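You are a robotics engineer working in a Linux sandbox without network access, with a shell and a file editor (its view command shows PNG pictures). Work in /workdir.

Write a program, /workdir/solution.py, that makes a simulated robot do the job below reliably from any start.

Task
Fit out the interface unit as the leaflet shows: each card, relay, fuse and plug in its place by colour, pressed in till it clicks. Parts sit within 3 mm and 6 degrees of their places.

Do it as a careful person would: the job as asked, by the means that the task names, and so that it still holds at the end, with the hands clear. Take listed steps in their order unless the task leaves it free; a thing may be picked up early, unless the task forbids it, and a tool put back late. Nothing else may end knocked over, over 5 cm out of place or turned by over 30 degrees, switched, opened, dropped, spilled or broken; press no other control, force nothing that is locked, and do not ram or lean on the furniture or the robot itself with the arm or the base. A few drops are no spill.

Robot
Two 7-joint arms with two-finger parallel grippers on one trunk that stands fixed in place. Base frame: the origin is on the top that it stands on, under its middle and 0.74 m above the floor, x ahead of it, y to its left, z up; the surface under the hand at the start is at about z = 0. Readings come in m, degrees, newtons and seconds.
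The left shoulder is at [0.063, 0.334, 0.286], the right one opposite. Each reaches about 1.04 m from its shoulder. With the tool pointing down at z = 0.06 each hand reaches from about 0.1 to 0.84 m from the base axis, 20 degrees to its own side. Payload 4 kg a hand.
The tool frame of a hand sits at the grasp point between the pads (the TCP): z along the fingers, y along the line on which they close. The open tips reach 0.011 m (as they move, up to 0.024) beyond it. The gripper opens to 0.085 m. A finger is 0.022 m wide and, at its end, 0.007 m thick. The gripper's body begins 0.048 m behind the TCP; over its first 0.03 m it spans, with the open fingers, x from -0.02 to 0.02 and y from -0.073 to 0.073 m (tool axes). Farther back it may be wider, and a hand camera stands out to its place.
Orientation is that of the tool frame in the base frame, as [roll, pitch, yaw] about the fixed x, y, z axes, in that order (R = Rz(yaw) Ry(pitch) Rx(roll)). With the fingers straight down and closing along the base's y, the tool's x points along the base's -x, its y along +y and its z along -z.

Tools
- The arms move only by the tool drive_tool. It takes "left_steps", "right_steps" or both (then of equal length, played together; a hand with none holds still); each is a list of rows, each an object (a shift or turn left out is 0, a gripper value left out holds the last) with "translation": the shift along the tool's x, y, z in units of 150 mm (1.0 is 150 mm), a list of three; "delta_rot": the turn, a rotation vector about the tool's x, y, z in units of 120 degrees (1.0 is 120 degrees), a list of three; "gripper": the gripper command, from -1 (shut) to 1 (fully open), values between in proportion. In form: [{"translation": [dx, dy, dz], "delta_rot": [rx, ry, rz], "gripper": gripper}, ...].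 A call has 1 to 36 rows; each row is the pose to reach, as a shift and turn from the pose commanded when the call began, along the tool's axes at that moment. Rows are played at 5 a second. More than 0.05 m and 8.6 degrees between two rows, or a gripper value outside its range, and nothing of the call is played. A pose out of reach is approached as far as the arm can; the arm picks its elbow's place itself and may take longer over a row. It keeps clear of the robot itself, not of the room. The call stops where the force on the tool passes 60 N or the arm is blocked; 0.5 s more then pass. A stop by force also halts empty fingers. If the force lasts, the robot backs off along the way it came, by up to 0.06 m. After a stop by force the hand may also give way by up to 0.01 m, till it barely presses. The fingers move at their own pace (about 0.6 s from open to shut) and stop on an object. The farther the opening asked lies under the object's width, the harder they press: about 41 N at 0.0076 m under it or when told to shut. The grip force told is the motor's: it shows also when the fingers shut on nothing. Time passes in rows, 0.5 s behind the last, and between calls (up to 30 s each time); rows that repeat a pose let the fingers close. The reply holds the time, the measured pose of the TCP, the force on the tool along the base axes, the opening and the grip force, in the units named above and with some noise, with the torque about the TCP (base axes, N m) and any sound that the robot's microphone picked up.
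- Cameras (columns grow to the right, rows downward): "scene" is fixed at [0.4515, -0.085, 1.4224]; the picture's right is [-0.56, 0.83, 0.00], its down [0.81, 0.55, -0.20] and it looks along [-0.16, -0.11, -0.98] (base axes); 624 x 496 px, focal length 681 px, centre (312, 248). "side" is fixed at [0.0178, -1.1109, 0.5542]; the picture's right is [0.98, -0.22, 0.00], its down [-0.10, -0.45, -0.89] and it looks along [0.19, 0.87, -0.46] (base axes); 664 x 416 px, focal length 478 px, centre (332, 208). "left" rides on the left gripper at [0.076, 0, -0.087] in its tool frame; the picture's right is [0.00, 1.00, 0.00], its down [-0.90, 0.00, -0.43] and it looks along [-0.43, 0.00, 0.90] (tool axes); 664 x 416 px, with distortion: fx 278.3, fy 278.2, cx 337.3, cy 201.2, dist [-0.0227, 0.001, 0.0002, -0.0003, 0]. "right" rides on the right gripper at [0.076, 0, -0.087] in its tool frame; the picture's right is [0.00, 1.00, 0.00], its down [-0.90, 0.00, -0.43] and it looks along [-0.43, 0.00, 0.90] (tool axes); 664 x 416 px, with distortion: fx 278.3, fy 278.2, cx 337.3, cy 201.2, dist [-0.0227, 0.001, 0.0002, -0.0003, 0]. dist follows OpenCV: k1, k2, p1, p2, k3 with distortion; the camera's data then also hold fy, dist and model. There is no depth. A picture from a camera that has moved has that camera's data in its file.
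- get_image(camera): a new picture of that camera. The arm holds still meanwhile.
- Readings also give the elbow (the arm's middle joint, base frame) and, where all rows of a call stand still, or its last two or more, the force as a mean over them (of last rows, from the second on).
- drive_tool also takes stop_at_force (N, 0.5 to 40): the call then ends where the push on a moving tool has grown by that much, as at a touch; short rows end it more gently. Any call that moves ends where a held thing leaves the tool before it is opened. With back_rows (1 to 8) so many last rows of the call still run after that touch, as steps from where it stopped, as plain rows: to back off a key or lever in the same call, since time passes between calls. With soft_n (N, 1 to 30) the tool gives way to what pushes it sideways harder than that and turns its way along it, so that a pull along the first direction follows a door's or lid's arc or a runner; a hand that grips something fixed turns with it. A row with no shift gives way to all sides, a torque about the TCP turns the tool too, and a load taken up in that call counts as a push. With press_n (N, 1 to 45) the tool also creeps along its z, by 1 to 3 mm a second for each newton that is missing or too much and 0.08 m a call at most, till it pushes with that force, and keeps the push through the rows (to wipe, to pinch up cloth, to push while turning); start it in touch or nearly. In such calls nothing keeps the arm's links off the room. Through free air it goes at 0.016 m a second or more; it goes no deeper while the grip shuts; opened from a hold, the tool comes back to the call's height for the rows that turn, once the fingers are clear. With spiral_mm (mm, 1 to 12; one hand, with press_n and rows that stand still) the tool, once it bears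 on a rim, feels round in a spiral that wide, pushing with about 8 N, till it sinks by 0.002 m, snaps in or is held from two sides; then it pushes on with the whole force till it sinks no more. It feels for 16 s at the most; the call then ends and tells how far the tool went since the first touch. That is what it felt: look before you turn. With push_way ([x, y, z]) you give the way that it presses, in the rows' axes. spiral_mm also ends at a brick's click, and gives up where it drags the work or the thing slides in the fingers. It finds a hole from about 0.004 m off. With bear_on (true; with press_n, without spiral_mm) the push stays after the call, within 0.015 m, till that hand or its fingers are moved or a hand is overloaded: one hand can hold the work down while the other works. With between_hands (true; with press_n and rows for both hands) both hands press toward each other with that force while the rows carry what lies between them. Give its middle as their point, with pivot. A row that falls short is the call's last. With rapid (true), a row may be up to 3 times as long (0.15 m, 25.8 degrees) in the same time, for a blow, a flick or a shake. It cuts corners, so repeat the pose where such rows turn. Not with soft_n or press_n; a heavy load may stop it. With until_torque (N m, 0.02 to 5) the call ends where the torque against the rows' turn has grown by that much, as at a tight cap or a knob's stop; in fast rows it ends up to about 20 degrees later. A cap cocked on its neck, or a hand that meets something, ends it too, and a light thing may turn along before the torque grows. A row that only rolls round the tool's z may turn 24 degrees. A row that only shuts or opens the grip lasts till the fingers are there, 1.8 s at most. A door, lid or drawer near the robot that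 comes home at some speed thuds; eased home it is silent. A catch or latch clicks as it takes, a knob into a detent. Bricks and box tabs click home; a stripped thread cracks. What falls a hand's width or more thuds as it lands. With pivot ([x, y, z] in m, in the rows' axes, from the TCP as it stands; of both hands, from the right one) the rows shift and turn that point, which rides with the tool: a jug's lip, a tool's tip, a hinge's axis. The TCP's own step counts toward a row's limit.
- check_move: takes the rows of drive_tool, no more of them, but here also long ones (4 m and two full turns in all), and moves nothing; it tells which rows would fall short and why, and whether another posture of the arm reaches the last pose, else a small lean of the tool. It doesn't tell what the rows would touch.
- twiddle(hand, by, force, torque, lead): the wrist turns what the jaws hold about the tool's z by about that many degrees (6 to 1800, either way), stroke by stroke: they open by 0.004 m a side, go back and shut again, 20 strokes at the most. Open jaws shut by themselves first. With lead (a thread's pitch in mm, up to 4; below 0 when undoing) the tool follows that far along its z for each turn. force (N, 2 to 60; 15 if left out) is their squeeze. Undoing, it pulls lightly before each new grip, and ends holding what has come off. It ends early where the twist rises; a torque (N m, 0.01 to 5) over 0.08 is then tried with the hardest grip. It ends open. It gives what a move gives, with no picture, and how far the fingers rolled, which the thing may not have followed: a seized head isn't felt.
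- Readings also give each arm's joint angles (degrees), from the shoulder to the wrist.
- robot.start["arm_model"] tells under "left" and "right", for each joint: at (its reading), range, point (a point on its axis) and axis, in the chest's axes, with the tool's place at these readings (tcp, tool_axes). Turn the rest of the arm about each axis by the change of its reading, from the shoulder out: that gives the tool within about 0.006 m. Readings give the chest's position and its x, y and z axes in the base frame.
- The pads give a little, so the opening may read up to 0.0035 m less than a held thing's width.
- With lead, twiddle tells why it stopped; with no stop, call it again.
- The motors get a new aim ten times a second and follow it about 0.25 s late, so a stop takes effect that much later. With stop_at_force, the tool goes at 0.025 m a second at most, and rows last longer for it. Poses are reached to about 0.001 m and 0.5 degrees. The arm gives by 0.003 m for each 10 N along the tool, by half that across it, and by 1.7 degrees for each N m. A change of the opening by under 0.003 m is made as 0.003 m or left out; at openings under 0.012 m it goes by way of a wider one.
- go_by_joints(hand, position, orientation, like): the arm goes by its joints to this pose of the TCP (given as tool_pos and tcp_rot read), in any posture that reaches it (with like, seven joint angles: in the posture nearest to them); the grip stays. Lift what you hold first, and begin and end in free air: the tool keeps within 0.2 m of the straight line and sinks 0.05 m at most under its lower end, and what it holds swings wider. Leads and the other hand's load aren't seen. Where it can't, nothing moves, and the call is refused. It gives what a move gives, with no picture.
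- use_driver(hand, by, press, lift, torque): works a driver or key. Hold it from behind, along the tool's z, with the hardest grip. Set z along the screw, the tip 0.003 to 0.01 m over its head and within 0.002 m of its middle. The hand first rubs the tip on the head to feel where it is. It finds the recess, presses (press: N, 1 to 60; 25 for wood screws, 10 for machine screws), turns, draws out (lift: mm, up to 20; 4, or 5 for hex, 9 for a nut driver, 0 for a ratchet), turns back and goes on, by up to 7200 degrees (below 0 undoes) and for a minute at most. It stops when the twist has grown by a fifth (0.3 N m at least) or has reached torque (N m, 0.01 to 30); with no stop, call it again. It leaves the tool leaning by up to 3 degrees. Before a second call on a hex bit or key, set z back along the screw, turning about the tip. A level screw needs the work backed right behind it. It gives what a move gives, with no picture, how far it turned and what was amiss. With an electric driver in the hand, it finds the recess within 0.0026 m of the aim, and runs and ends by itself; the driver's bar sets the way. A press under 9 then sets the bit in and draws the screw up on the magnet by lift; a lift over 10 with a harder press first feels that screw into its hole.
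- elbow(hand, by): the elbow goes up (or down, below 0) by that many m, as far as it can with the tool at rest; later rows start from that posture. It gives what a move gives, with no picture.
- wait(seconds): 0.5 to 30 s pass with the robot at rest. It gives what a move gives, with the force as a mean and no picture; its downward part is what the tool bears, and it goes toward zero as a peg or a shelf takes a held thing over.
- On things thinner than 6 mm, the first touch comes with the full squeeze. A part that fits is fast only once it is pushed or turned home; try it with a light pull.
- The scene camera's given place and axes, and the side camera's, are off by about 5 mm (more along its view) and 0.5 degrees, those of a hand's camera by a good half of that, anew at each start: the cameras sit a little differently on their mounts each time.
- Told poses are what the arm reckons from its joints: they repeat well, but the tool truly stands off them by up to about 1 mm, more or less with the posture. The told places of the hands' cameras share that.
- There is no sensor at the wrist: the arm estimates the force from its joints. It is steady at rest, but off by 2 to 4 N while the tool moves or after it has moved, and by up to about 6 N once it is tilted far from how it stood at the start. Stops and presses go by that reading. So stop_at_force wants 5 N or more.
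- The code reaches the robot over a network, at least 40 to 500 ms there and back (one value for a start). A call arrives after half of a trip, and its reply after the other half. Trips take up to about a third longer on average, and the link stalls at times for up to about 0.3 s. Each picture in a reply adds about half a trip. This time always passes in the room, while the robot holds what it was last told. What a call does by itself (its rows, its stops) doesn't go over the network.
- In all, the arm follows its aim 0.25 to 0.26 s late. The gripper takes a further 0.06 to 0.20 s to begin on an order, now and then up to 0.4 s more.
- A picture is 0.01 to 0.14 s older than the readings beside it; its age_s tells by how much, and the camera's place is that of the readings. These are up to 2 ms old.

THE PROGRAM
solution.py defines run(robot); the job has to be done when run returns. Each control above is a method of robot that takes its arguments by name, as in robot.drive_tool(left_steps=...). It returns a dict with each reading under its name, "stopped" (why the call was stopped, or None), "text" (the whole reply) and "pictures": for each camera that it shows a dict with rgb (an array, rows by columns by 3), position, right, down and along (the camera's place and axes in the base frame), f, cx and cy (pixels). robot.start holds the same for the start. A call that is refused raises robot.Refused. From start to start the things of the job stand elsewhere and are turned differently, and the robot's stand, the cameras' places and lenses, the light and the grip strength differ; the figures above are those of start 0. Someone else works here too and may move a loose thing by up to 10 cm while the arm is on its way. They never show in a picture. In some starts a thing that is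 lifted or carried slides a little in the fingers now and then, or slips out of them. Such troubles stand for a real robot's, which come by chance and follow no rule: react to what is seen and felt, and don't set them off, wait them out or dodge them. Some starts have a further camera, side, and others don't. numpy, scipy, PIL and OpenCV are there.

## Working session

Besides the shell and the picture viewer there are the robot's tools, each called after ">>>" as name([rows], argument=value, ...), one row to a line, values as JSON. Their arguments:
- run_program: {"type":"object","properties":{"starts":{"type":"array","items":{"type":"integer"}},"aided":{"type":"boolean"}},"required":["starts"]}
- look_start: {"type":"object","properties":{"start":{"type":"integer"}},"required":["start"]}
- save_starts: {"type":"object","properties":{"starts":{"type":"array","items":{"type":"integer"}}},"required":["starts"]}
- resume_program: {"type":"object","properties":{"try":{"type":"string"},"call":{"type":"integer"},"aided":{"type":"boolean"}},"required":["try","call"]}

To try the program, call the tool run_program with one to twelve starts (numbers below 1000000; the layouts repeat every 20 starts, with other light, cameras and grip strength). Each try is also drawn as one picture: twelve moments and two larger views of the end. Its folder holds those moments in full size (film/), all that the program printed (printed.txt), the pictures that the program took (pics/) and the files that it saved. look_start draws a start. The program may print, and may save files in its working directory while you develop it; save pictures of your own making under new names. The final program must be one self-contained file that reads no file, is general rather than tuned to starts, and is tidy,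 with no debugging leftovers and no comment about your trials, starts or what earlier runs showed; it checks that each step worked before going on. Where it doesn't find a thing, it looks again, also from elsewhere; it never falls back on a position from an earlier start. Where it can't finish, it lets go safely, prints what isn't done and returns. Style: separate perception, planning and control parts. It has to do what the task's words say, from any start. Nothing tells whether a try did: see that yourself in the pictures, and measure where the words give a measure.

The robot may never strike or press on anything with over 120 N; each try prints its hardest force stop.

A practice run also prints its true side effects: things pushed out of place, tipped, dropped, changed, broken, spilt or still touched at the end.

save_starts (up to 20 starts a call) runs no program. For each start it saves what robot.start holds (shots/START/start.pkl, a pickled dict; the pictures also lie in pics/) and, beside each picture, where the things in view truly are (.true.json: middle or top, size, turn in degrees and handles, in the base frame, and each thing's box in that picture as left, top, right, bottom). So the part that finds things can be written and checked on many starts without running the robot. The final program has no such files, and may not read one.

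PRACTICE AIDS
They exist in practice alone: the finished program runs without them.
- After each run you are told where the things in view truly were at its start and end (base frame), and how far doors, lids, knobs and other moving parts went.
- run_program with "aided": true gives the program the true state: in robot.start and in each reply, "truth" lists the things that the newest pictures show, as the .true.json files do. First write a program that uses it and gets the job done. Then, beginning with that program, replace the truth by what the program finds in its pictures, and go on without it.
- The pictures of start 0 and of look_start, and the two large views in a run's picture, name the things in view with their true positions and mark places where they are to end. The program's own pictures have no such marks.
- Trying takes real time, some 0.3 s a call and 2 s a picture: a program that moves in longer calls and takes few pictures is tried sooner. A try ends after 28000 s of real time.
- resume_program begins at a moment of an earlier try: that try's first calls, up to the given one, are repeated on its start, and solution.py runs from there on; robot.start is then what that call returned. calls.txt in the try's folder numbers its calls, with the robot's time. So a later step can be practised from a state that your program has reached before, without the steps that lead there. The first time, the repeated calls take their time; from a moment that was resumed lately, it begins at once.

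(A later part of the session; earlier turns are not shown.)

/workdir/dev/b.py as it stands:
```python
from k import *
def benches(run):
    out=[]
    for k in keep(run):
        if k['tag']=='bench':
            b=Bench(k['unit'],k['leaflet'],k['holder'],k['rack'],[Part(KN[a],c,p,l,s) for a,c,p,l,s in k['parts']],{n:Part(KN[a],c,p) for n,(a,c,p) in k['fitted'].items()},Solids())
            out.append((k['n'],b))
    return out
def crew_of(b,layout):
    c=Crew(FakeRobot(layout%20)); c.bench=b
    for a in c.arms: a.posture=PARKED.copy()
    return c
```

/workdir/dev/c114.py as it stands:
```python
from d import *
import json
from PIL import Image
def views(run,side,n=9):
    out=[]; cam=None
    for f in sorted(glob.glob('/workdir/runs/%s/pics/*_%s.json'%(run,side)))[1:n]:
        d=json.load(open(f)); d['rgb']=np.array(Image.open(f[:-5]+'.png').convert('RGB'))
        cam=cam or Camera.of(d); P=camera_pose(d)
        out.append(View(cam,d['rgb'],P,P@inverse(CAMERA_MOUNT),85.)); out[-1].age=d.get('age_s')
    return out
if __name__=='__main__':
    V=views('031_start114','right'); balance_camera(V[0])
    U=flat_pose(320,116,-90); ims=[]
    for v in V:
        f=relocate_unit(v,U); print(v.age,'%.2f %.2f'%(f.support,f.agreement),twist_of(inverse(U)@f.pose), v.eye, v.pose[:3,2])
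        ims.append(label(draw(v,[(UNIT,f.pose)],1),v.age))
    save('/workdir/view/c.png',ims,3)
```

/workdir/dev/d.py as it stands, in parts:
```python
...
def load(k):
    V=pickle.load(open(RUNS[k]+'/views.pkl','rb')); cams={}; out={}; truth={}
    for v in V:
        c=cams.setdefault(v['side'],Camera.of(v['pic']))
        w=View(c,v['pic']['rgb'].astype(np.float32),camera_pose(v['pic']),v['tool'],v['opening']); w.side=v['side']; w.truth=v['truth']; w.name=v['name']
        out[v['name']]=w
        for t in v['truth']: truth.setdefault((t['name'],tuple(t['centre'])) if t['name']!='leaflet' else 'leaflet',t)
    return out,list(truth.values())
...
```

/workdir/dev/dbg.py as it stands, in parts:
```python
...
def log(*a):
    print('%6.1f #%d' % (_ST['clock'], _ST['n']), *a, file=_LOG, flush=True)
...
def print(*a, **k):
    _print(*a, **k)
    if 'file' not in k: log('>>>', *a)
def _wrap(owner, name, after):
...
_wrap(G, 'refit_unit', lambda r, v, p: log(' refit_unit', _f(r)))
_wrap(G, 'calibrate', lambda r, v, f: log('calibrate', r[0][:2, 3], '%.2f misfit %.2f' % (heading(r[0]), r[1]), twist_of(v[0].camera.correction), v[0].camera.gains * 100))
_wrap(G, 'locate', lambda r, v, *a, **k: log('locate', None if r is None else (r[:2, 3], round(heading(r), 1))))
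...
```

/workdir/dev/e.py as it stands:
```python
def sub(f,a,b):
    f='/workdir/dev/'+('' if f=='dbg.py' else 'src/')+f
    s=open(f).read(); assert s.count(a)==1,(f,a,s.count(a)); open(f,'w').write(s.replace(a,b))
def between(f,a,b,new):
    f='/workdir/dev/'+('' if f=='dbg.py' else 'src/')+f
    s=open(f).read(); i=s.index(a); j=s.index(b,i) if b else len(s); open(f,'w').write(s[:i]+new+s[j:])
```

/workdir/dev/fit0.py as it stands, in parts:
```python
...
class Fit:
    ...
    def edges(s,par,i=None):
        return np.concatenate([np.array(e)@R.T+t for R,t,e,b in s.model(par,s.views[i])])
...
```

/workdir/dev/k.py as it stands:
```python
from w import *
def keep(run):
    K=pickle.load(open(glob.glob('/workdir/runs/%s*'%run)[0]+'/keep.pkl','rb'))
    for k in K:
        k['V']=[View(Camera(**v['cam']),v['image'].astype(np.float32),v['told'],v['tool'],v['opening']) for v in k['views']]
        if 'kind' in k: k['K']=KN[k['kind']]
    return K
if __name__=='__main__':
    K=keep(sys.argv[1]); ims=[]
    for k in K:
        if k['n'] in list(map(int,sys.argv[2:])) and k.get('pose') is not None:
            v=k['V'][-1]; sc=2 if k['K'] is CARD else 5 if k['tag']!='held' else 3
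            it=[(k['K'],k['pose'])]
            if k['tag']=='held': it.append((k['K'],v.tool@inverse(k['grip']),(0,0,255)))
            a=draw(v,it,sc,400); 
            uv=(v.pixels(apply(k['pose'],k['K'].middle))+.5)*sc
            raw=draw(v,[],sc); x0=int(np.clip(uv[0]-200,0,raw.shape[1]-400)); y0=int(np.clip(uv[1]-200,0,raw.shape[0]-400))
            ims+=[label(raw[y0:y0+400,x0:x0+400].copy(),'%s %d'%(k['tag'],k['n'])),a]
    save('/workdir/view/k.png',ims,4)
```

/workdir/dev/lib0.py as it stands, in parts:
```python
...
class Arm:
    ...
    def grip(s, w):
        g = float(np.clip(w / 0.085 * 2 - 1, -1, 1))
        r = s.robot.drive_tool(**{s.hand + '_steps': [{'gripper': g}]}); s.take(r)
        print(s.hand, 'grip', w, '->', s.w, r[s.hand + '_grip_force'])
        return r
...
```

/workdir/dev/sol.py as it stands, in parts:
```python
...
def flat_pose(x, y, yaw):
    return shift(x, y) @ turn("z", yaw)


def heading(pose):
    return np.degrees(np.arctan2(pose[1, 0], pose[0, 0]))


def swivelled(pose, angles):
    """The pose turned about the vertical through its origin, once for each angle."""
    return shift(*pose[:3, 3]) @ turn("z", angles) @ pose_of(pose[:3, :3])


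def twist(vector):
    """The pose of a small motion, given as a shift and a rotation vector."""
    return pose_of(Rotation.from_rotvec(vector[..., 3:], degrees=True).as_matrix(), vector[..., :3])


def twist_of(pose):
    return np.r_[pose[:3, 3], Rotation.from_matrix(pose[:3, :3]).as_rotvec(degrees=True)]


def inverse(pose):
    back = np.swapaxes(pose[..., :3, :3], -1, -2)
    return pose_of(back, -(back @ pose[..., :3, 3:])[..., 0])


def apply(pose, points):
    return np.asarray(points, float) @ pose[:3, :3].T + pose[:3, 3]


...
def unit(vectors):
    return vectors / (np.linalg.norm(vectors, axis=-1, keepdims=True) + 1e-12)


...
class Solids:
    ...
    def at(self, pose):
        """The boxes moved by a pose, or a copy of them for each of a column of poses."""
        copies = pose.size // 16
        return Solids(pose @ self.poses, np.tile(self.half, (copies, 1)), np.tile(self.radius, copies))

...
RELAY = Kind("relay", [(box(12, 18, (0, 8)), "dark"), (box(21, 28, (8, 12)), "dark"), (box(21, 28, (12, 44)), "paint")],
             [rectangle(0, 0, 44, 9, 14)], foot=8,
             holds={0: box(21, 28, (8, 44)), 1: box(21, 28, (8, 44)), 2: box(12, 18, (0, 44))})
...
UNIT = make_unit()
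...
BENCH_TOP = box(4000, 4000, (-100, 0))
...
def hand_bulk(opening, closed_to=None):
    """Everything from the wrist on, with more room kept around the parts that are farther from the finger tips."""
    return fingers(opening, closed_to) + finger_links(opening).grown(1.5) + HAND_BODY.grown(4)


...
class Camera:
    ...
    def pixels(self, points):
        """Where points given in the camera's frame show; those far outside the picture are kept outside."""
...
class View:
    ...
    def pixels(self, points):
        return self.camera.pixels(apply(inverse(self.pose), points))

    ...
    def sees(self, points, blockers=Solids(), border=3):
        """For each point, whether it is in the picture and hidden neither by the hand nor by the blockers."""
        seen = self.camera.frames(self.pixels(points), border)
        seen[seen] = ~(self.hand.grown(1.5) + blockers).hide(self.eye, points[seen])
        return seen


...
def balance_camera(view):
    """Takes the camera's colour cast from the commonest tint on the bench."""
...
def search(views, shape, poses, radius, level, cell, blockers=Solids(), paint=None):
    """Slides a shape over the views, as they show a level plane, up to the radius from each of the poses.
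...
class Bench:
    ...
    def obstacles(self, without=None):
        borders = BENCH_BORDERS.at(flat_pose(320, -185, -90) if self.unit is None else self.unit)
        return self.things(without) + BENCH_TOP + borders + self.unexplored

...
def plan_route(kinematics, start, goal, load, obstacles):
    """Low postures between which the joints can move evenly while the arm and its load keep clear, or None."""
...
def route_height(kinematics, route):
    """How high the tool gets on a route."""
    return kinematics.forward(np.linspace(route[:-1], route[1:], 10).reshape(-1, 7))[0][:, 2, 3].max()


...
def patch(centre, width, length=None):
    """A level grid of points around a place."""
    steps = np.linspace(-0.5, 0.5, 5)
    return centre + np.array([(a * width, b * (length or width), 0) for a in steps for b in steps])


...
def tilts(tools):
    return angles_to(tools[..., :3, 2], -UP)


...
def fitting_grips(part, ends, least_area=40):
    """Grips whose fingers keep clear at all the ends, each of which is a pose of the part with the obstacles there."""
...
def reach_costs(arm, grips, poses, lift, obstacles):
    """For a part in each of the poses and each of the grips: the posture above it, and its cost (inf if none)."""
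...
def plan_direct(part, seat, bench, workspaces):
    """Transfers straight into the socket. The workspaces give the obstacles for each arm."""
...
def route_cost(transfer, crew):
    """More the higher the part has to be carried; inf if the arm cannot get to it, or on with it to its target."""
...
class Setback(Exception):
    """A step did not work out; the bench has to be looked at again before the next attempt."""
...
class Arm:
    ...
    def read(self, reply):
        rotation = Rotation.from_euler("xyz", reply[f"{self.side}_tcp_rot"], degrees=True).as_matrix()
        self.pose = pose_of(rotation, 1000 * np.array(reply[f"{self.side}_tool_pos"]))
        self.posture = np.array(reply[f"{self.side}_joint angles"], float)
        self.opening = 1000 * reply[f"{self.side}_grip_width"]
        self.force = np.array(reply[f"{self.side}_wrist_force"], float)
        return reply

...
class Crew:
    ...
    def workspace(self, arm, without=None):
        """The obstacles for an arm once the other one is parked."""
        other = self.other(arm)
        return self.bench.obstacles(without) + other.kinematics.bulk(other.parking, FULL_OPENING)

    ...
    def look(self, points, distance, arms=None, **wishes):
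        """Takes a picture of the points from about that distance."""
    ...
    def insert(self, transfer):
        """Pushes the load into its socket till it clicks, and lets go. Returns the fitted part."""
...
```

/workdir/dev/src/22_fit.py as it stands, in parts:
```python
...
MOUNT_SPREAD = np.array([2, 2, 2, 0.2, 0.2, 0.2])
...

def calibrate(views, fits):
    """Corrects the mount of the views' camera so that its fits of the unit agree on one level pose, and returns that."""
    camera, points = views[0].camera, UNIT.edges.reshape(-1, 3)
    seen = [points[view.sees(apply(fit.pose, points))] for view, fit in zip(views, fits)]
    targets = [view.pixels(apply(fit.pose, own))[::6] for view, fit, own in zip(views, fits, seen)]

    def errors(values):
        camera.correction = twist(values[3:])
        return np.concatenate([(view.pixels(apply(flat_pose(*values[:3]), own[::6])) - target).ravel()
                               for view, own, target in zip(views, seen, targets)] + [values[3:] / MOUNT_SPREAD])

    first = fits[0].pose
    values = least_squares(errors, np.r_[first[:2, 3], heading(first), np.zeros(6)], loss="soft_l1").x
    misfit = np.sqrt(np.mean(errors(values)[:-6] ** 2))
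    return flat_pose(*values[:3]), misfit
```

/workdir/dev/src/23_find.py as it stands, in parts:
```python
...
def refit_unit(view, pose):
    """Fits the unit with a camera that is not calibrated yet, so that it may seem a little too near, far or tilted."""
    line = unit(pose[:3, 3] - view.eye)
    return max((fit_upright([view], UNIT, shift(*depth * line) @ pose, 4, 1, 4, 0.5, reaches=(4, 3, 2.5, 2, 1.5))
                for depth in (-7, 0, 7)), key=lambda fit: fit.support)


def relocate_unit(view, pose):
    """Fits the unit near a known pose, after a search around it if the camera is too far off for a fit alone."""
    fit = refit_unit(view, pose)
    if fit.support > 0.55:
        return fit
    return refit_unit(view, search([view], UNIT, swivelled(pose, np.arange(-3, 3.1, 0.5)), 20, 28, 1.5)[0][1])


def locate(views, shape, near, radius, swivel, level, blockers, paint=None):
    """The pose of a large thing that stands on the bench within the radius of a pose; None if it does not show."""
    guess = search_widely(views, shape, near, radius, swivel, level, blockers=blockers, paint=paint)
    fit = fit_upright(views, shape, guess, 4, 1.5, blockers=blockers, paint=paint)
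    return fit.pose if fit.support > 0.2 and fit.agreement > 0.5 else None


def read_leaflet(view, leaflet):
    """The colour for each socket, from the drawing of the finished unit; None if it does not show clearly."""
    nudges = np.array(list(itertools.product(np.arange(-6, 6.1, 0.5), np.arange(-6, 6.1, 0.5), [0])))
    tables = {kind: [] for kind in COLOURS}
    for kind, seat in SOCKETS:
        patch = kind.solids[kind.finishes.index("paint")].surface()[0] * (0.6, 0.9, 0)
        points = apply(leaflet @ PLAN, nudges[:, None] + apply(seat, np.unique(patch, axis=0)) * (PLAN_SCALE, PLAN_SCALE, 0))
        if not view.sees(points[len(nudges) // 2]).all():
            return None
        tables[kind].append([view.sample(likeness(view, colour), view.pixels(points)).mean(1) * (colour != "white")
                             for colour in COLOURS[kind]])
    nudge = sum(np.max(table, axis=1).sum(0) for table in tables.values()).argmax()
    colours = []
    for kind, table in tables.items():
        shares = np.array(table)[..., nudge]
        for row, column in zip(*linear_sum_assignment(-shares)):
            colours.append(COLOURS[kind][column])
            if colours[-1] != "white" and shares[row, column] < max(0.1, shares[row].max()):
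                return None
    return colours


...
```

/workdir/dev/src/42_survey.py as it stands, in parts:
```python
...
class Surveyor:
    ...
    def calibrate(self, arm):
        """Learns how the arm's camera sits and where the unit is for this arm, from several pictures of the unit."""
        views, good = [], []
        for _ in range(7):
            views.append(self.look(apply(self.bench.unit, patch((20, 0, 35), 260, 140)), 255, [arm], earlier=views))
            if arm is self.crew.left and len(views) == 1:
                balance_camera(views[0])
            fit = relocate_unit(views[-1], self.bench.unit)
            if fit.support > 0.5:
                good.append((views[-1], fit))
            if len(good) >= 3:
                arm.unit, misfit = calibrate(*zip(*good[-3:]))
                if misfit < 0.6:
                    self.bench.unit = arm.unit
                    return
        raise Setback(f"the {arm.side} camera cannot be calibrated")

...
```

```bash
cd /workdir; cp -r dev/src dev/src_bak_032; cat > /tmp/ed.py <<'E'
import sys; sys.path.insert(0,'/workdir/dev')
from e import *
between('22_fit.py','def calibrate(views, fits):',None,'''def correct_mount(views, fits):
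    """Corrects the mount of the views' camera so that its fits of the unit agree on one level pose.

    Returns that pose, and by how many pixels the views still disagree with it.
    """
    camera, points = views[0].camera, UNIT.edges.reshape(-1, 3)
    seen = [points[view.sees(apply(fit.pose, points))][::6] for view, fit in zip(views, fits)]
    targets = [view.pixels(apply(fit.pose, own)) for view, fit, own in zip(views, fits, seen)]

    def errors(values):
        camera.correction = twist(values[3:])
        return np.concatenate([(view.pixels(apply(flat_pose(*values[:3]), own)) - target).ravel()
                               for view, own, target in zip(views, seen, targets)] + [values[3:] / MOUNT_SPREAD])

    first = fits[0].pose
    values = least_squares(errors, np.r_[first[:2, 3], heading(first), np.zeros(6)], loss="soft_l1").x
    return flat_pose(*values[:3]), np.sqrt(np.mean(errors(values)[:-6] ** 2))


''')
between('23_find.py','def relocate_unit(view, pose):','def locate(','''def relocate_unit(view, pose):
    """Fits the unit near a known pose, also after a search around it, as the camera may be too far off for a fit."""
    found = search([view], UNIT, swivelled(pose, np.arange(-3, 3.1, 0.5)), 20, 28, 1.5)[0][1]
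    return max((refit_unit(view, guess) for guess in (pose, found)), key=lambda fit: fit.support)


def calibrate(views, pose):
    """Calibrates the views' camera on the unit. Returns the unit's pose, or None if too few views agree on one."""
    for fit_unit in (relocate_unit, refit_unit):
        fits = [fit_unit(view, pose) for view in views]
        least = max(0.5, 0.8 * max(fit.support for fit in fits))
        good = [(view, fit) for view, fit in zip(views, fits) if fit.support > least]
        if len(good) < 3:
            return None
        pose, misfit = correct_mount(*zip(*good))
    return pose if misfit < 0.6 else None


''')
between('42_survey.py','        views, good = [], []','    def read_leaflet','''        views, points = [], apply(self.bench.unit, patch((20, 0, 35), 260, 140))
        while arm.unit is None:
            if len(views) == 8:
                raise Setback(f"the {arm.side} camera cannot be calibrated")
            views.append(self.look(points, 255, [arm], earlier=views, aslant=len(views) > 3))
            if arm is self.crew.left and len(views) == 1:
                balance_camera(views[0])
            if len(views) >= 3:
                arm.unit = calibrate(views, self.bench.unit)
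        self.bench.unit = arm.unit

''')
sub('dbg.py',"_wrap(G, 'calibrate', lambda","_wrap(G, 'correct_mount', lambda")
E
python3 /tmp/ed.py
cat > dev/c2.py <<'E'
from c114 import *
import re
for run in sorted(glob.glob('/workdir/runs/031_*')+glob.glob('/workdir/runs/030_*')):
    run=run.split('/')[-1]; L=open('/workdir/runs/%s/log.txt'%run).read()
    m=re.search(r' unit sup .*\[\s*(\S+)\s+(\S+)\s+\S+\] (\S+)',L); U=flat_pose(*map(float,m.groups()))
    for side in ('right','left'):
        V=views(run,side,5)
        if len(V)<3: continue
        balance_camera(V[0]); V=V[1:4] if side=='right' else V[:3]
        t=time.time(); p=calibrate(V,U); 
        print(run,side,None if p is None else (p[:2,3],round(heading(p),2)),twist_of(V[0].camera.correction),['%.2f'%refit_unit(v,p).support for v in V] if p is not None else '', '%.1f'%(time.time()-t))
        if p is not None: U=p
E
python3 dev/c2.py
```

```text
030_start101 right (array([320.04,  18.32]), np.float64(-89.9)) [-0.93  0.93 -1.34 -0.11 -0.07 -0.27] ['0.78', '0.84', '0.83'] 3.7
030_start101 left (array([319.96,  18.23]), np.float64(-89.83)) [-0.69  0.67  4.56  0.19 -0.14 -0.1 ] ['0.78', '0.82', '0.84'] 3.3
030_start102 right (array([320.75,  17.93]), np.float64(-90.11)) [ 2.01 -1.06 -3.6   0.42 -0.13 -0.06] ['0.82', '0.85', '0.81'] 4.2
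030_start102 left (array([320.11,  17.9 ]), np.float64(-90.1)) [-0.94 -2.29 -4.06  0.04  0.03 -0.09] ['0.82', '0.83', '0.87'] 4.1
030_start103 right (array([320.24, 217.5 ]), np.float64(-89.81)) [ 3.04  0.43  1.94  0.23 -0.01 -0.01] ['0.80', '0.86', '0.84'] 4.6
030_start103 left (array([320.39, 217.46]), np.float64(-90.05)) [ 0.2  -0.16 -0.33  0.13  0.04 -0.02] ['0.76', '0.72', '0.67'] 4.4
030_start104 right (array([319.63, 217.49]), np.float64(-90.14)) [ 1.47  4.3  -0.39 -0.09  0.07  0.  ] ['0.81', '0.84', '0.83'] 3.4
030_start104 left (array([319.98, 218.07]), np.float64(-89.71)) [ 0.67  0.06 -3.28  0.1   0.24  0.06] ['0.86', '0.84', '0.81'] 4.0
030_start105 right (array([320.58, 117.1 ]), np.float64(-89.61)) [-2.88  1.42 -2.19  0.21 -0.21 -0.11] ['0.83', '0.86', '0.83'] 4.1
030_start105 left (array([320.16, 117.31]), np.float64(-90.22)) [ 0.33  0.48 -5.43  0.16 -0.27 -0.  ] ['0.86', '0.81', '0.84'] 3.4
030_start106 right (array([270.21, 166.51]), np.float64(-89.78)) [ 1.63  1.19 -2.24  0.3  -0.02 -0.17] ['0.76', '0.82', '0.76'] 3.7
030_start106 left (array([269.77, 167.27]), np.float64(-89.83)) [ 0.26  1.92 -6.89  0.05 -0.19 -0.11] ['0.84', '0.82', '0.82'] 3.8
030_start107 right (array([ 320.22, -181.8 ]), np.float64(-90.03)) [ 1.    2.8   0.04  0.12  0.15 -0.06] ['0.82', '0.85', '0.85'] 3.3
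030_start107 left (array([ 319.8 , -182.24]), np.float64(-89.67)) [ 1.94 -2.52  4.48  0.12 -0.06 -0.02] ['0.76', '0.77', '0.82'] 3.8
030_start108 right (array([ 318.31, -182.71]), np.float64(-89.64)) [ 1.15  0.18 -2.7   0.08  0.15 -0.02] ['0.83', '0.86', '0.84'] 4.5
030_start108 left (array([ 319.31, -182.02]), np.float64(-90.06)) [-0.29  3.96  0.17 -0.3   0.1   0.05] ['0.69', '0.74', '0.73'] 4.3
031_start109 right (array([320.38, 117.29]), np.float64(-90.1)) [ 1.01  2.76  7.66  0.09 -0.06 -0.06] ['0.82', '0.82', '0.83'] 4.2
031_start109 left (array([319.44, 118.25]), np.float64(-90.34)) [-1.54  1.64 -2.07  0.14  0.1  -0.06] ['0.81', '0.82', '0.85'] 4.0
031_start110 right (array([321.31, 118.03]), np.float64(-90.11)) [-2.24 -0.49 -1.59  0.02 -0.06 -0.14] ['0.82', '0.86', '0.82'] 3.9
031_start110 left (array([320.73, 117.86]), np.float64(-89.83)) [-1.73  2.97 -0.44  0.01 -0.    0.06] ['0.86', '0.81', '0.83'] 4.1
031_start111 right (array([320.06, 116.53]), np.float64(-90.05)) [-0.33  0.19  4.91  0.21 -0.05 -0.09] ['0.81', '0.85', '0.81'] 4.4
031_start111 left (array([319.89, 117.37]), np.float64(-90.22)) [-1.59  1.99  1.44 -0.03  0.08  0.11] ['0.85', '0.81', '0.80'] 3.7
031_start112 right (array([320.87,  68.83]), np.float64(-89.76)) [-0.45  0.68  7.15  0.04  0.15 -0.01] ['0.74', '0.78', '0.75'] 3.3
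031_start112 left (array([320.56,  68.08]), np.float64(-90.43)) [ 1.96  0.88 -0.26  0.02 -0.08 -0.04] ['0.83', '0.86', '0.87'] 4.0
031_start113 right (array([320.48, 218.8 ]), np.float64(-89.96)) [-0.83 -0.02 -3.29  0.01 -0.12 -0.02] ['0.77', '0.84', '0.83'] 3.3
031_start113 left (array([320.02, 218.62]), np.float64(-89.87)) [-1.54 -2.26 -2.45 -0.11 -0.13 -0.01] ['0.73', '0.73', '0.69'] 4.1
031_start114 right (array([319.83, 116.22]), np.float64(-90.08)) [ 1.64 -1.51 -4.33 -0.06 -0.01 -0.19] ['0.83', '0.85', '0.83'] 3.5Traceback (most recent call last):
  File "/workdir/dev/c2.py", line 5, in <module>
    m=re.search(r' unit sup .*\[\s*(\S+)\s+(\S+)\s+\S+\] (\S+)',L); U=flat_pose(*map(float,m.groups()))
                                                                                           ^^^^^^^^
AttributeError: 'NoneType' object has no attribute 'groups'
```

```bash
cd /workdir; grep -nE "==|>>>|NO ROUTE|SURVEYED" runs/031_start112/log.txt | head -60; cat dev/w.py dev/t.py
```

```text
23: 131.3 #49 SURVEYED missing []
25: 138.3 #52 == socket 0 red card  left  cost 2.2 grip 1.0 w 30 tilt 1/0 cam-0.0 [321.6 210.9] cpu 31
32: 175.1 #70 == socket 1 white card  right  cost 1.3 grip 1.1 w 30 tilt 6/5 cam+0.1 [321.4 185.5] cpu 33
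38: 222.1 #90 == socket 2 yellow card  right  cost 2.4 grip 1.9 w 30 tilt 31/30 cam+0.5 [321.3 160.1] cpu 34
47: 257.2 #109 == socket 3 green card  right  cost 1.5 grip 1.3 w 30 tilt 10/10 cam+0.2 [321.1 134.7] cpu 35
57: 294.4 #127 == socket 4 blue card  right  cost 2.1 grip 1.5 w 30 tilt 21/20 cam+0.3 [320.9 109.3] cpu 36
64: 329.3 #146 == socket 5 orange relay loose right  cost 3.2 grip 1.7 w 28 tilt 40/50 cam+0.8 [354.4  47.8] cpu 38
74: 359.8 #165 == socket 6 purple relay  right  cost 0.8 grip 0.1 w 28 tilt 4/5 cam+0.1 [354.1   7.8] cpu 42
80: 389.5 #181 == socket 7 purple relay loose right  cost 4.3 grip 1.7 w 28 tilt 35/55 cam-0.8 [353.8 -32.2] cpu 43
86: 433.4 #199 == socket 8 orange relay loose right STAGED cost 3.7 grip 0.4 w 28 tilt 5/5 cam-0.1 [ 528.  -422.5] cpu 47
88: 459.0 #212 == socket 8 orange relay loose right STAGED cost 3.6 grip 0.3 w 28 tilt 0/0 cam-0.0 [ 528.  -422.5] cpu 49
90: 477.1 #224 == socket 8 orange relay loose right STAGED cost 3.6 grip 0.3 w 28 tilt 0/0 cam-0.0 [ 528.  -422.5] cpu 52
92: 494.9 #236 == socket 8 orange relay loose right STAGED cost 3.6 grip 0.3 w 28 tilt 0/0 cam-0.0 [ 528.  -422.5] cpu 54
94: 510.7 #247 == socket 8 orange relay loose right STAGED cost 3.6 grip 0.3 w 28 tilt 0/0 cam-0.0 [ 528.  -422.5] cpu 57
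96: 526.1 #258 >>> Setback: the orange relay cannot be turned to suit its socket.
105: 602.5 #291 SURVEYED missing []
106: 602.5 #291 == socket 8 orange relay loose right STAGED cost 3.6 grip 0.3 w 28 tilt 0/0 cam-0.0 [ 528.  -422.5] cpu 77
108: 623.2 #303 == socket 8 orange relay loose right STAGED cost 3.6 grip 0.3 w 28 tilt 0/0 cam-0.0 [ 528.  -422.5] cpu 80
110: 639.7 #314 == socket 8 orange relay loose right STAGED cost 3.6 grip 0.3 w 28 tilt 0/0 cam-0.0 [ 528.  -422.5] cpu 83
112: 655.5 #325 == socket 8 orange relay loose right STAGED cost 3.6 grip 0.3 w 28 tilt 0/0 cam-0.0 [ 528.  -422.5] cpu 85
114: 671.7 #336 == socket 8 orange relay loose right STAGED cost 3.6 grip 0.3 w 28 tilt 0/0 cam-0.0 [ 528.  -422.5] cpu 88
116: 687.5 #347 >>> Setback: the orange relay cannot be turned to suit its socket.
126: 777.9 #379 SURVEYED missing []
127: 777.9 #379 == socket 8 orange relay loose right STAGED cost 3.6 grip 0.3 w 28 tilt 0/0 cam-0.0 [ 528.  -422.5] cpu 114
129: 798.9 #391 == socket 8 orange relay loose right STAGED cost 3.6 grip 0.3 w 28 tilt 0/0 cam-0.0 [ 528.  -422.5] cpu 117
131: 815.0 #402 == socket 8 orange relay loose right STAGED cost 3.6 grip 0.3 w 28 tilt 0/0 cam-0.0 [ 528.  -422.5] cpu 119
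133: 830.3 #413 == socket 8 orange relay loose right STAGED cost 3.6 grip 0.3 w 28 tilt 0/0 cam-0.0 [ 528.  -422.5] cpu 122
135: 846.2 #424 == socket 8 orange relay loose right STAGED cost 3.6 grip 0.3 w 28 tilt 0/0 cam-0.0 [ 528.  -422.5] cpu 125
137: 862.4 #435 >>> Setback: the orange relay cannot be turned to suit its socket.
147: 950.6 #469 SURVEYED missing []
148: 950.6 #469 == socket 8 orange relay loose right STAGED cost 3.6 grip 0.3 w 28 tilt 0/0 cam-0.0 [ 528.  -422.5] cpu 149
150: 971.9 #481 == socket 8 orange relay loose right STAGED cost 3.6 grip 0.3 w 28 tilt 0/0 cam-0.0 [ 528.  -422.5] cpu 152
152: 988.0 #492 == socket 8 orange relay loose right STAGED cost 3.6 grip 0.3 w 28 tilt 0/0 cam-0.0 [ 528.  -422.5] cpu 154
154:1003.6 #503 == socket 8 orange relay loose right STAGED cost 3.6 grip 0.3 w 28 tilt 0/0 cam-0.0 [ 528.  -422.5] cpu 156
156:1019.1 #514 == socket 8 orange relay loose right STAGED cost 3.6 grip 0.3 w 28 tilt 0/0 cam-0.0 [ 528.  -422.5] cpu 158
158:1034.4 #525 >>> Setback: the orange relay cannot be turned to suit its socket.
168:1121.1 #558 SURVEYED missing []
169:1121.1 #558 == socket 8 pink fuse loose right  cost 5.9 grip 4.3 w 30 tilt 47/40 cam+0.6 [280.4  48.4] cpu 181
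175:1152.8 #577 == socket 9 teal fuse  left  cost 0.3 grip 0.2 w 11 tilt 1/0 cam-0.0 [280.1   8.4] cpu 184
181:1194.4 #596 == socket 10 green plug  left  cost 0.6 grip 0.5 w 15 tilt 0/0 cam-0.0 [279.8 -31.6] cpu 188
187:1217.9 #612 == socket 11 green plug  left  cost 0.6 grip 0.5 w 15 tilt 0/0 cam-0.0 [279.5 -71.6] cpu 190
209:1250.5 #633 == socket 12 orange relay loose right STAGED cost 3.6 grip 0.3 w 28 tilt 0/0 cam-0.0 [ 528.  -422.5] cpu 195
211:1278.6 #648 == socket 12 orange relay loose right STAGED cost 3.6 grip 0.3 w 28 tilt 0/0 cam-0.0 [ 528.  -422.5] cpu 199
213:1294.9 #659 == socket 12 orange relay loose right STAGED cost 3.6 grip 0.3 w 28 tilt 0/0 cam-0.0 [ 528.  -422.5] cpu 201
215:1310.8 #670 == socket 12 orange relay loose right STAGED cost 3.6 grip 0.3 w 28 tilt 0/0 cam-0.0 [ 528.  -422.5] cpu 204
217:1326.6 #681 == socket 12 orange relay loose right STAGED cost 3.6 grip 0.3 w 28 tilt 0/0 cam-0.0 [ 528.  -422.5] cpu 206
219:1342.0 #692 >>> Setback: the orange relay cannot be turned to suit its socket.
226:1406.6 #718 SURVEYED missing []
227:1406.6 #718 == socket 12 orange relay loose right STAGED cost 3.6 grip 0.3 w 28 tilt 0/0 cam-0.0 [ 528.  -422.5] cpu 226
229:1426.2 #730 == socket 12 orange relay loose right STAGED cost 3.6 grip 0.3 w 28 tilt 0/0 cam-0.0 [ 528.  -422.5] cpu 229
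231:1442.2 #741 == socket 12 orange relay loose right STAGED cost 3.6 grip 0.3 w 28 tilt 0/0 cam-0.0 [ 528.  -422.5] cpu 232
233:1458.5 #752 == socket 12 orange relay loose right STAGED cost 3.6 grip 0.3 w 28 tilt 0/0 cam-0.0 [ 528.  -422.5] cpu 235
235:1475.1 #763 == socket 12 orange relay loose right STAGED cost 3.6 grip 0.3 w 28 tilt 0/0 cam-0.0 [ 528.  -422.5] cpu 237
237:1492.1 #774 >>> Setback: the orange relay cannot be turned to suit its socket.
244:1562.3 #798 SURVEYED missing []
245:1562.3 #798 == socket 12 orange relay loose right STAGED cost 3.6 grip 0.3 w 28 tilt 0/0 cam-0.0 [ 528.  -422.5] cpu 260
247:1590.9 #811 == socket 12 orange relay loose right STAGED cost 3.6 grip 0.3 w 28 tilt 0/0 cam-0.0 [ 528.  -422.5] cpu 262
249:1606.7 #822 == socket 12 orange relay loose right STAGED cost 3.6 grip 0.3 w 28 tilt 0/0 cam-0.0 [ 528.  -422.5] cpu 265
251:1622.5 #833 == socket 12 orange relay loose right STAGED cost 3.6 grip 0.3 w 28 tilt 0/0 cam-0.0 [ 528.  -422.5] cpu 268
253:1638.5 #844 == socket 12 orange relay loose right STAGED cost 3.6 grip 0.3 w 28 tilt 0/0 cam-0.0 [ 528.  -422.5] cpu 271
from d import *
KN={'relay':RELAY,'fuse':FUSE,'plug':PLUG,'card':CARD}
WANT=['red','white','yellow','green','blue','orange','purple','purple','orange','pink','teal','green','green']
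class FakeRobot:
    def __init__(s,k):
        s.start=pickle.load(open('/workdir/shots/%d/start.pkl'%k,'rb'))
def true_part(t):
    kind=KN[t['name'].split()[-1]]; col=t['name'].split()[0]; c=np.array(t['centre'])*1000
    if t['tilt']>45:
        yaw=t['yaw']+(0 if kind is RELAY else 180)
        return Part(kind,col,flat_pose(c[0],c[1],yaw)@kind.lyings[0],True)
    return Part(kind,col,shift(z=6 if kind is CARD else 16-kind.foot)@tpose(t))
def world(k):
    V,T,U=loadc(k)
    g=lambda n:tpose([t for t in T if t['name']==n][0])
    b=Bench(U,g('leaflet')@shift(0,-96.5),g('relay holder'),g('red plug-in card'),[true_part(t) for t in T if t['name'].split()[-1] in KN],{},Solids())
    r=FakeRobot(k)
    return b,[Arm(r,s) for s in ('left','right')]
from b import *
for k in map(int,sys.argv[1:]):
    b,arms=world(k); o=''; c=crew_of(b,k)
    for i,((kind,seat),col) in enumerate(zip(SOCKETS,WANT)):
        parts=[p for p in b.parts if p.kind is kind and p.colour==col]
        t=time.process_time()
        p=choose_transfer(parts,b.unit@seat,c,[])
        if p:
            part=p.part; o+=' %s%s%s%.1f+%.1f(%.1f %d/%d)'%(kind.name[0],p.arm.side[0].upper(),'*' if p.staged else '',p.cost,route_cost(p,c),p.grip.cost,tilts(part.pose@p.grip.pose),tilts(p.target@p.grip.pose))
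        else: part=parts[0]; o+=' %s NONE'%part
        if time.process_time()-t>4: o+='[%ds]'%(time.process_time()-t)
        b.parts.remove(part); part.pose=b.unit@seat; b.fitted[i]=part
    print(k,o,flush=True)
```

```bash
cd /workdir; cat > dev/s112.py <<'E'
from b import *
K=[k for k in keep('031_start112') if k['tag']=='bench' and 'seat' in k]
B=dict(benches('031_start112'))
for k in K:
    if k['n'] in (199,212):
        b=B[k['n']]; c=crew_of(b,112)
        for a,q in zip(c.arms,k['postures']): a.posture=q
        parts=[p for p in b.parts if p.kind is RELAY and p.colour=='orange']
        print(k['n'],[p.centre for p in parts],b.unit[:2,3],b.holder[:2,3],heading(b.holder),b.leaflet[:2,3],b.rack[:2,3],c.right.posture)
        for part in parts:
            plans=sorted(plan_direct(part,k['seat'],b,{a:c.workspace(a,part) for a in c.arms}),key=lambda p:p.cost)
            for p in plans[:12]:
                kin=p.arm.kinematics
                laden = hand_bulk(p.grip.width) + part.kind.solids.at(inverse(p.grip.pose))
                r=plan_route(kin,p.above_source,p.above_target,laden,c.workspace(p.arm,part))
                r0=plan_route(kin,p.arm.posture,p.above_source,hand_bulk(p.grip.width+10),c.workspace(p.arm))
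                print(' ',p.arm.side,'%.1f'%p.cost,'%.1f'%route_cost(p,c),r and len(r),r0 and len(r0),r and route_height(kin,[p.above_source]+r),p.above_source.round(),p.above_target.round(),tilts(part.pose@p.grip.pose).round(),tilts(p.target@p.grip.pose).round())
E
python3 dev/s112.py
```

```text
199 [array([ 393.13, -257.67,   10.5 ])] [320.56  68.08] [ 230.86 -189.12] -94.77333819986136 [ 484.89 -121.33] [261.51 369.33] [  4.   37.2  -0.5 135.1 -88.8  54.9  -9.2]
212 [array([ 517.03, -403.4 ,   10.5 ])] [320.56  68.08] [ 230.86 -189.12] -94.77333819986136 [ 484.89 -121.33] [261.51 369.33] [-11.   36.8   1.7  96.1  -6.1  50.6 -43.5]
```

```bash
cd /workdir; cat > dev/s112.py <<'E'
from b import *
K=[k for k in keep('031_start112') if k['tag']=='bench' and 'seat' in k]
B=dict(benches('031_start112'))
for k in K:
    if k['n'] in (199,212):
        b=B[k['n']]; c=crew_of(b,112)
        for a,q in zip(c.arms,k['postures']): a.posture=q
        part,=[p for p in b.parts if p.kind is RELAY and p.colour=='orange']
        print(part.pose)
        for target in k['seat']@RELAY.turns:
            for name,obs in (('all',b.obstacles(part)),('top',BENCH_TOP)):
                G=fitting_grips(part,[(part.pose,obs),(target,b.obstacles(part))])
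                print(name,len(G),[(round(tilts(part.pose@g.pose)),round(tilts(target@g.pose)),round(g.cost,1)) for g in G[::2]])
                for a in c.arms:
                    if G: print(a.side,reach_costs(a,G,np.array([part.pose,target]),70,c.workspace(a,part))[1])
E
python3 dev/s112.py
```

```text
[[  -0.      0.55   -0.83  411.43]
 [  -0.     -0.83   -0.55 -245.46]
 [  -1.      0.      0.     10.5 ]
 [   0.      0.      0.      1.  ]]
all 4 [(50, 40, np.float64(2.4)), (55, 35, np.float64(2.2))]
left [[ inf  inf  inf  inf]
 [ inf 0.57  inf 0.58]]
right [[ inf  inf  inf  inf]
 [ inf 0.25  inf 0.23]]
top 4 [(50, 40, np.float64(2.4)), (55, 35, np.float64(2.2))]
left [[ inf  inf  inf  inf]
 [ inf 0.57  inf 0.58]]
right [[ inf  inf  inf  inf]
 [ inf 0.25  inf 0.23]]
all 10 [(35, 55, np.float64(1.7)), (40, 50, np.float64(1.7)), (45, 45, np.float64(1.7)), (50, 40, np.float64(1.7)), (55, 35, np.float64(1.7))]
left [[0.87 0.87  inf  inf  inf  inf  inf  inf  inf  inf]
 [ inf  inf  inf  inf  inf  inf 0.69 0.73 0.25 0.36]]
right [[ inf  inf  inf  inf  inf  inf  inf  inf  inf  inf]
 [0.79 0.85 0.83 0.83 0.83 0.81 0.8  0.79 0.73 0.77]]
top 10 [(35, 55, np.float64(1.7)), (40, 50, np.float64(1.7)), (45, 45, np.float64(1.7)), (50, 40, np.float64(1.7)), (55, 35, np.float64(1.7))]
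left [[0.87 0.87  inf  inf  inf  inf  inf  inf  inf  inf]
 [ inf  inf  inf  inf  inf  inf 0.69 0.73 0.25 0.36]]
right [[ inf  inf  inf  inf  inf  inf  inf  inf  inf  inf]
 [0.79 0.85 0.83 0.83 0.83 0.81 0.8  0.79 0.73 0.77]]
[[  -0.     -0.87   -0.5   528.03]
 [   0.     -0.5     0.87 -422.46]
 [  -1.      0.      0.     10.5 ]
 [   0.      0.      0.      1.  ]]
all 0 []
top 4 [(50, 40, np.float64(2.4)), (55, 35, np.float64(2.2))]
left [[0.43 1.03 0.07  inf]
 [ inf 0.57  inf 0.58]]
right [[0.58 0.95 0.57  inf]
 [ inf 0.25  inf 0.23]]
all 0 []
top 10 [(35, 55, np.float64(1.7)), (40, 50, np.float64(1.7)), (45, 45, np.float64(1.7)), (50, 40, np.float64(1.7)), (55, 35, np.float64(1.7))]
left [[0.03 0.74 0.04 0.5  0.12 0.52 0.65 1.01 0.08  inf]
 [ inf  inf  inf  inf  inf  inf 0.69 0.73 0.25 0.36]]
right [[0.55 0.49 0.61 0.52 0.56 0.54 0.58 0.9  0.56  inf]
 [0.79 0.85 0.83 0.83 0.83 0.81 0.8  0.79 0.73 0.77]]
```

```bash
cd /workdir; grep -h "heard" runs/03*/log.txt runs/02[5-9]*/log.txt | sed -E 's/^ *[0-9.]+ #[0-9]+ +//' | cut -c1-110 | sed -E 's/[0-9]+(\.[0-9]+)?/N/g' | sort | uniq -c | sort -rn | head -20; grep -n -B14 -A12 ">>> Setback" runs/031_start113/log.txt | cut -c1-190
```

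```text
     16 drive_tool heard thud 
     12 drive_tool heard None stopped in row N (right hand): the force on the tool changed by as much as was asked; th
     10 drive_tool heard None stopped in row N (left hand): the force on the tool changed by as much as was asked; the
      3 drive_tool heard None stopped in row N (right hand): the force on the tool changed by as much as was asked; t
      3 drive_tool heard None stopped in row N (left hand): the force on the tool changed by as much as was asked; th
      1 go_by_joints heard None stopped (right hand): the held thing left the tool; the commanded pose is now the meas
      1 go_by_joints heard None stopped (left hand): the held thing left the tool; the commanded pose is now the measu
      1 drive_tool heard thud, thud, thud, thud 
      1 drive_tool heard thud, thud 
      1 drive_tool heard None stopped in row N (right hand): the held thing left the tool; the commanded pose is now t
      1 drive_tool heard None stopped in row N (left hand): the held thing left the tool; the commanded pose is now th
84- 432.9 #207   press 18.0  [ 1.1 -0.7 -8.7] F [-0.6, -2.1, 16.8] w 28.1 snap 
85- 436.1 #209   move short [ 0.3 -1.6  6.7] ang 0.9 F [-1.6 -2.3  0.5]
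86- 436.8 #210 == socket 9 pink fuse loose left STAGED cost 7.0 grip 2.1 w 30 tilt 2/2 cam+0.0 [ 201.1 -267.6] cpu 52
87- 445.0 #213 refit pink fuse sup 0.56 agr 0.90 seen 1.00 moved [-0.1 -0.2 -0.6 -0.  -0.  -0. ] truth None
88- 460.5 #223 == socket 9 pink fuse loose left  cost 5.1 grip 4.3 w 30 tilt 47/40 cam-0.6 [280.1 198.5] cpu 53
89- 468.3 #227 refit pink fuse sup 0.45 agr 0.94 seen 1.00 moved [-0.   0.5  0.1  0.3 -0.  -0. ] truth None
90- 482.1 #235 held pink fuse sup 0.53 agr 0.73 seen 0.84 moved [ 0.4 -0.8  0.2  0.1  0.1 -0. ] truth None
91- 482.1 #235  sight [ 0.4 -0.4  0.3]
92- 486.4 #239   press 18.0  [0.  0.  0.2] F [-1.0, -3.3, -0.5] w 0.0 None the held thing left the tool; the commanded pose is now the measured one
93- 499.8 #240   press 36.0 3 [  0.2  -9.  -26. ] F [1.0, -4.6, 9.2] w 0.0 None 
94- 502.3 #241   press 36.0  [ 0.   0.  -0.1] F [-0.5, -4.4, 35.5] w 0.0 None 
95- 504.9 #242   press 36.0  [0. 0. 0.] F [-0.4, -4.4, 35.7] w 0.0 None 
96- 507.4 #243   press 45.0  [ 0.  -0.1 -0.1] F [-0.9, -4.8, 46.9] w 0.0 None 
97- 509.4 #244   move short [ 0.9 -1.5 16.8] ang 0.8 F [-1.4 -3.5 -0.8]
98: 510.4 #245 >>> Setback: the pink fuse does not click into its socket.
99: 513.1 #246 >>> Setback: the pink fuse has slipped out of the fingers.
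100- 546.2 #258 locate (array([453.1, -20.9]), np.float64(-102.0))
101- 546.2 #258 locate (array([233.3, 560.1]), np.float64(-73.3))
102- 546.2 #258 locate (array([312.4, -98.5]), np.float64(-96.9))
103- 562.7 #261 holder -97 ['teal fuse', 'green plug']
104- 562.7 #261 spots ('pink',) 5
105- 562.7 #261 spots ('green',) 5 [148 -79  12]
106- 573.8 #267 identify green plug 2 [148.7 -79.8] ['0.68/0.92', '0.31/0.91', '0.31/0.89'] None
107- 573.8 #267 spots ('pink',) 7 [280 220  21] [213 505  51] [279 478  51] [210 541  51]
108- 587.0 #272 identify pink fuse 2 [280.  220.5] ['0.61/1.00', '0.35/0.97', '0.13/0.86'] None
109- 587.0 #272 SURVEYED missing []
110: 587.0 #272 >>> Setback: no pink fuse can be reached.
111- 632.1 #285 locate (array([453.6, -20.6]), np.float64(-102.1))
112- 632.1 #285 locate (array([233.3, 560.5]), np.float64(-73.3))
113- 632.1 #285 locate (array([312.7, -98.4]), np.float64(-97.0))
114- 647.3 #288 holder -97 ['teal fuse', 'green plug']
115- 647.3 #288 spots ('pink',) 5
116- 647.3 #288 spots ('green',) 5 [148 -79  12]
117- 658.9 #294 identify green plug 2 [148.7 -79.8] ['0.66/0.92', '0.39/0.88', '0.28/0.90'] None
118- 658.9 #294 spots ('pink',) 7 [283 220  21] [279 475  51] [228 460  51] [267 517  51]
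119- 672.4 #299 identify pink fuse 2 [283.  220.5] ['0.55/1.00', '0.34/0.97', '0.15/0.87'] None
120- 672.4 #299 SURVEYED missing []
121: 672.4 #299 >>> Setback: no pink fuse can be reached.
122- 688.6 #301   REFUSED left it found no way there; nothing moved
123- 722.7 #312 locate (array([453.3, -20.7]), np.float64(-102.3))
124- 722.7 #312 locate (array([233.6, 560.3]), np.float64(-73.4))
125- 722.7 #312 locate (array([312.4, -98.5]), np.float64(-97.0))
126- 738.3 #315 holder -97 ['teal fuse', 'green plug']
127- 738.3 #315 spots ('pink',) 5
128- 738.3 #315 spots ('green',) 5 [148 -79  12]
129- 750.5 #321 identify green plug 2 [148.7 -79.8] ['0.66/0.92', '0.33/0.89', '0.27/0.90'] None
130- 750.5 #321 spots ('pink',) 7 [283 220  21] [225 460  51] [270 472  51] [216 499  51]
131- 765.0 #326 identify pink fuse 2 [283.  220.5] ['0.49/1.00', '0.29/0.96', '0.13/0.86'] None
132- 775.2 #328 identify pink fuse 3 [283.  220.5] ['0.32/0.96', '0.11/0.86'] None
133- 775.2 #328 stray pink fuse 3 [283.  220.5  21.9] ['0.53/0.90', '0.53/0.90', '0.23/0.90'] (None, 47)
134- 775.2 #328 SURVEYED missing []
135- 775.2 #328 == socket 9 pink fuse STRAY left  cost 3.8 grip 2.6 w 30 tilt 27/20 cam-0.3 [280.1 198.5] cpu 151
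136- 802.2 #332 refit pink fuse sup 0.77 agr 0.88 seen 1.00 moved [ 0.  -0.2 -0.  -0.   0.   0. ] truth None
137- 818.3 #339 held pink fuse sup 0.47 agr 0.86 seen 0.73 moved [-0.4 -0.2 -0.3  0.   0.   0. ] truth None
138- 818.3 #339  sight [ 0.5 -0.2  0.5]
139- 824.2 #343   press 18.0  [ -0.5  -0.4 -11.2] F [-1.7, -1.3, 14.8] w 29.7 snap 
140- 827.4 #345   move short [-0.8 -0.4  5.6] ang 0.6 F [-2.1 -2.6  1. ]
141- 828.2 #346 == socket 10 teal fuse  left  cost 0.7 grip 0.3 w 11 tilt 5/5 cam-0.1 [280.2 158.5] cpu 153
142- 835.9 #349 refit teal fuse sup 0.74 agr 0.95 seen 0.93 moved [ 0.6 -0.4 -0.  -0.2 -0.6  0.4] truth None
143- 841.7 #353    drive_tool heard None stopped in row 6 (left hand): the held thing left the tool; the commanded pose is now the measured one
144- 841.7 #353   move short [-0.6  0.6  0.1] ang 0.1 F [-1.7 -0.7  2.5]
145: 842.5 #354 >>> Setback: the teal fuse has slipped out of the fingers.
146- 876.7 #368 locate (array([453.7, -20.4]), np.float64(-102.1))
147- 876.7 #368 locate (array([233.4, 560.5]), np.float64(-73.3))
148- 876.7 #368 locate (array([312.6, -98.4]), np.float64(-97.0))
149- 892.3 #371 holder -97 ['green plug']
150- 892.3 #371 spots ('teal',) 5
151- 892.3 #371 spots ('green',) 5 [148 -79  12]
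152- 903.4 #377 identify green plug 2 [148.7 -79.8] ['0.64/0.92', '0.33/0.89', '0.27/0.90'] None
153- 903.4 #377 spots ('teal',) 7 [331 -73  27]
154- 909.5 #380 identify teal fuse 2 [331.7 -73.4] ['0.12/0.24', '0.09/0.24', '0.13/0.10'] None
155- 915.2 #382 identify teal fuse 3 [331.7 -73.4] ['0.05/0.40', '0.00/0.00', '0.00/0.00'] None
156- 915.2 #382 stray teal fuse 3 [331.7 -73.4  27.8] ['0.41/0.64', '0.30/0.81', '0.17/0.81'] (None, 179)
157- 931.8 #387 identify teal fuse 4 [331.7 -73.4] ['0.14/0.25', '0.08/0.40', '0.09/0.21'] None
```

```bash
cd /workdir; ls -la dev/*.pkl; ls -t dev/*.py | head -12; python3 - <<'E'
import pickle
H=pickle.load(open('/workdir/dev/held.pkl','rb'))
print(type(H),len(H)); h=H[0]; print(type(h), h.keys() if isinstance(h,dict) else [type(x) for x in h])
print([t for t in h['truth'] if 'card' in t['name']][:2] if isinstance(h,dict) else '')
E
ls runs | tr '\n' ' '; ls runs/*/keep.pkl | wc -l
```

```text
-rw-r--r-- 1 agent agent     15366 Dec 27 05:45 dev/cal.pkl
-rw-r--r-- 1 agent agent 182779124 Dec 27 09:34 dev/held.pkl
-rw-r--r-- 1 agent agent     81391 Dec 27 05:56 dev/loose.pkl
dev/sol.py
dev/s112.py
dev/c2.py
dev/dbg.py
dev/c114.py
dev/t.py
dev/b.py
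dev/ts.py
dev/inject.py
dev/sat.py
dev/dd.py
dev/drops.py
002_start2 003_start2 004_start2 005_start2 006_start2 007_start2 008_start0 009_start0 010_start21 010_start22 010_start23 010_start24 010_start25 010_start26 010_start27 010_start28 010_start29 010_start30 011_start31 011_start32 011_start33 011_start34 011_start35 011_start36 011_start37 011_start38 011_start39 011_start45 011_start46 011_start50 012_start33 013_start33 014_start2 015_start61 015_start63 015_start64 015_start67 015_start68 015_start77 016_start60 016_start65 016_start66 016_start69 016_start70 016_start71 016_start72 016_start73 016_start74 016_start75 016_start76 016_start79 017_start74 018_start79 019_start65 020_start74 021_start65 022_start74 023_start65 024_start74 025_start69 026_start69 027_start69 028_start69 029_start80 029_start81 029_start83 029_start84 029_start85 029_start87 029_start88 029_start90 029_start92 029_start95 030_start101 030_start102 030_start103 030_start104 030_start105 030_start106 030_start107 030_start108 031_start109 031_start110 031_start111 031_start112 031_start113 031_start114 031_start115 031_start116 031_start117 031_start118 032_start117 44Traceback (most recent call last):
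  File "<stdin>", line 2, in <module>
ModuleNotFoundError: No module named 'sol'
```

```bash
cd /workdir; cat > dev/h0.py <<'E'
from k import *
import glob,os
out=[]
for r in sorted(glob.glob('/workdir/runs/*/keep.pkl')):
    run=r.split('/')[-2]
    if int(run[:3])<29: continue
    try: K=keep(run)
    except Exception as e: print(run,e); continue
    last=None
    for k in K:
        if k['tag']=='refit': last=k
        if k['tag']=='held' and k['kind']=='card':
            out.append(dict(run=run,n=k['n'],colour=k['colour'],views=k['views'],grip=k['grip'],source=k.get('source'),pose=k['pose'],truth=k['truth'],refit={a:last[a] for a in ('views','pose','before','truth','loose')}))
pickle.dump(out,open('/workdir/dev/hcard.pkl','wb')); print(len(out))
for h in out[:3]:
    print([t for t in h['truth'] if t['name']==h['colour']+' plug-in card'],[t for t in h['refit']['truth'] if t['name']==h['colour']+' plug-in card'])
E
python3 dev/h0.py; rm dev/held.pkl; df -h /workdir | tail -1
```

```text
115
[{'name': 'red plug-in card', 'centre': [0.321, -0.039, 0.216], 'size': [0.024, 0.12, 0.121], 'yaw': -90.0, 'tilt': 1, 'foot_top_z': [0.155, 0.277]}] [{'name': 'red plug-in card', 'centre': [0.176, -0.005, 0.067], 'size': [0.024, 0.12, 0.121], 'yaw': -100.0, 'tilt': 2, 'foot_top_z': [0.006, 0.127]}]
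[{'name': 'white plug-in card', 'centre': [0.32, -0.065, 0.216], 'size': [0.024, 0.12, 0.121], 'yaw': -90.0, 'tilt': 1, 'foot_top_z': [0.155, 0.278]}] [{'name': 'white plug-in card', 'centre': [0.163, -0.084, 0.067], 'size': [0.024, 0.12, 0.121], 'yaw': -100.0, 'tilt': 2, 'foot_top_z': [0.006, 0.127]}]
[{'name': 'yellow plug-in card', 'centre': [0.319, -0.09, 0.216], 'size': [0.024, 0.12, 0.121], 'yaw': -91.0, 'tilt': 1, 'foot_top_z': [0.154, 0.278]}] [{'name': 'yellow plug-in card', 'centre': [0.19, 0.074, 0.067], 'size': [0.024, 0.12, 0.121], 'yaw': -100.0, 'tilt': 2, 'foot_top_z': [0.006, 0.127]}]
/dev/vda        252G  5.8G   76G   8% /
```

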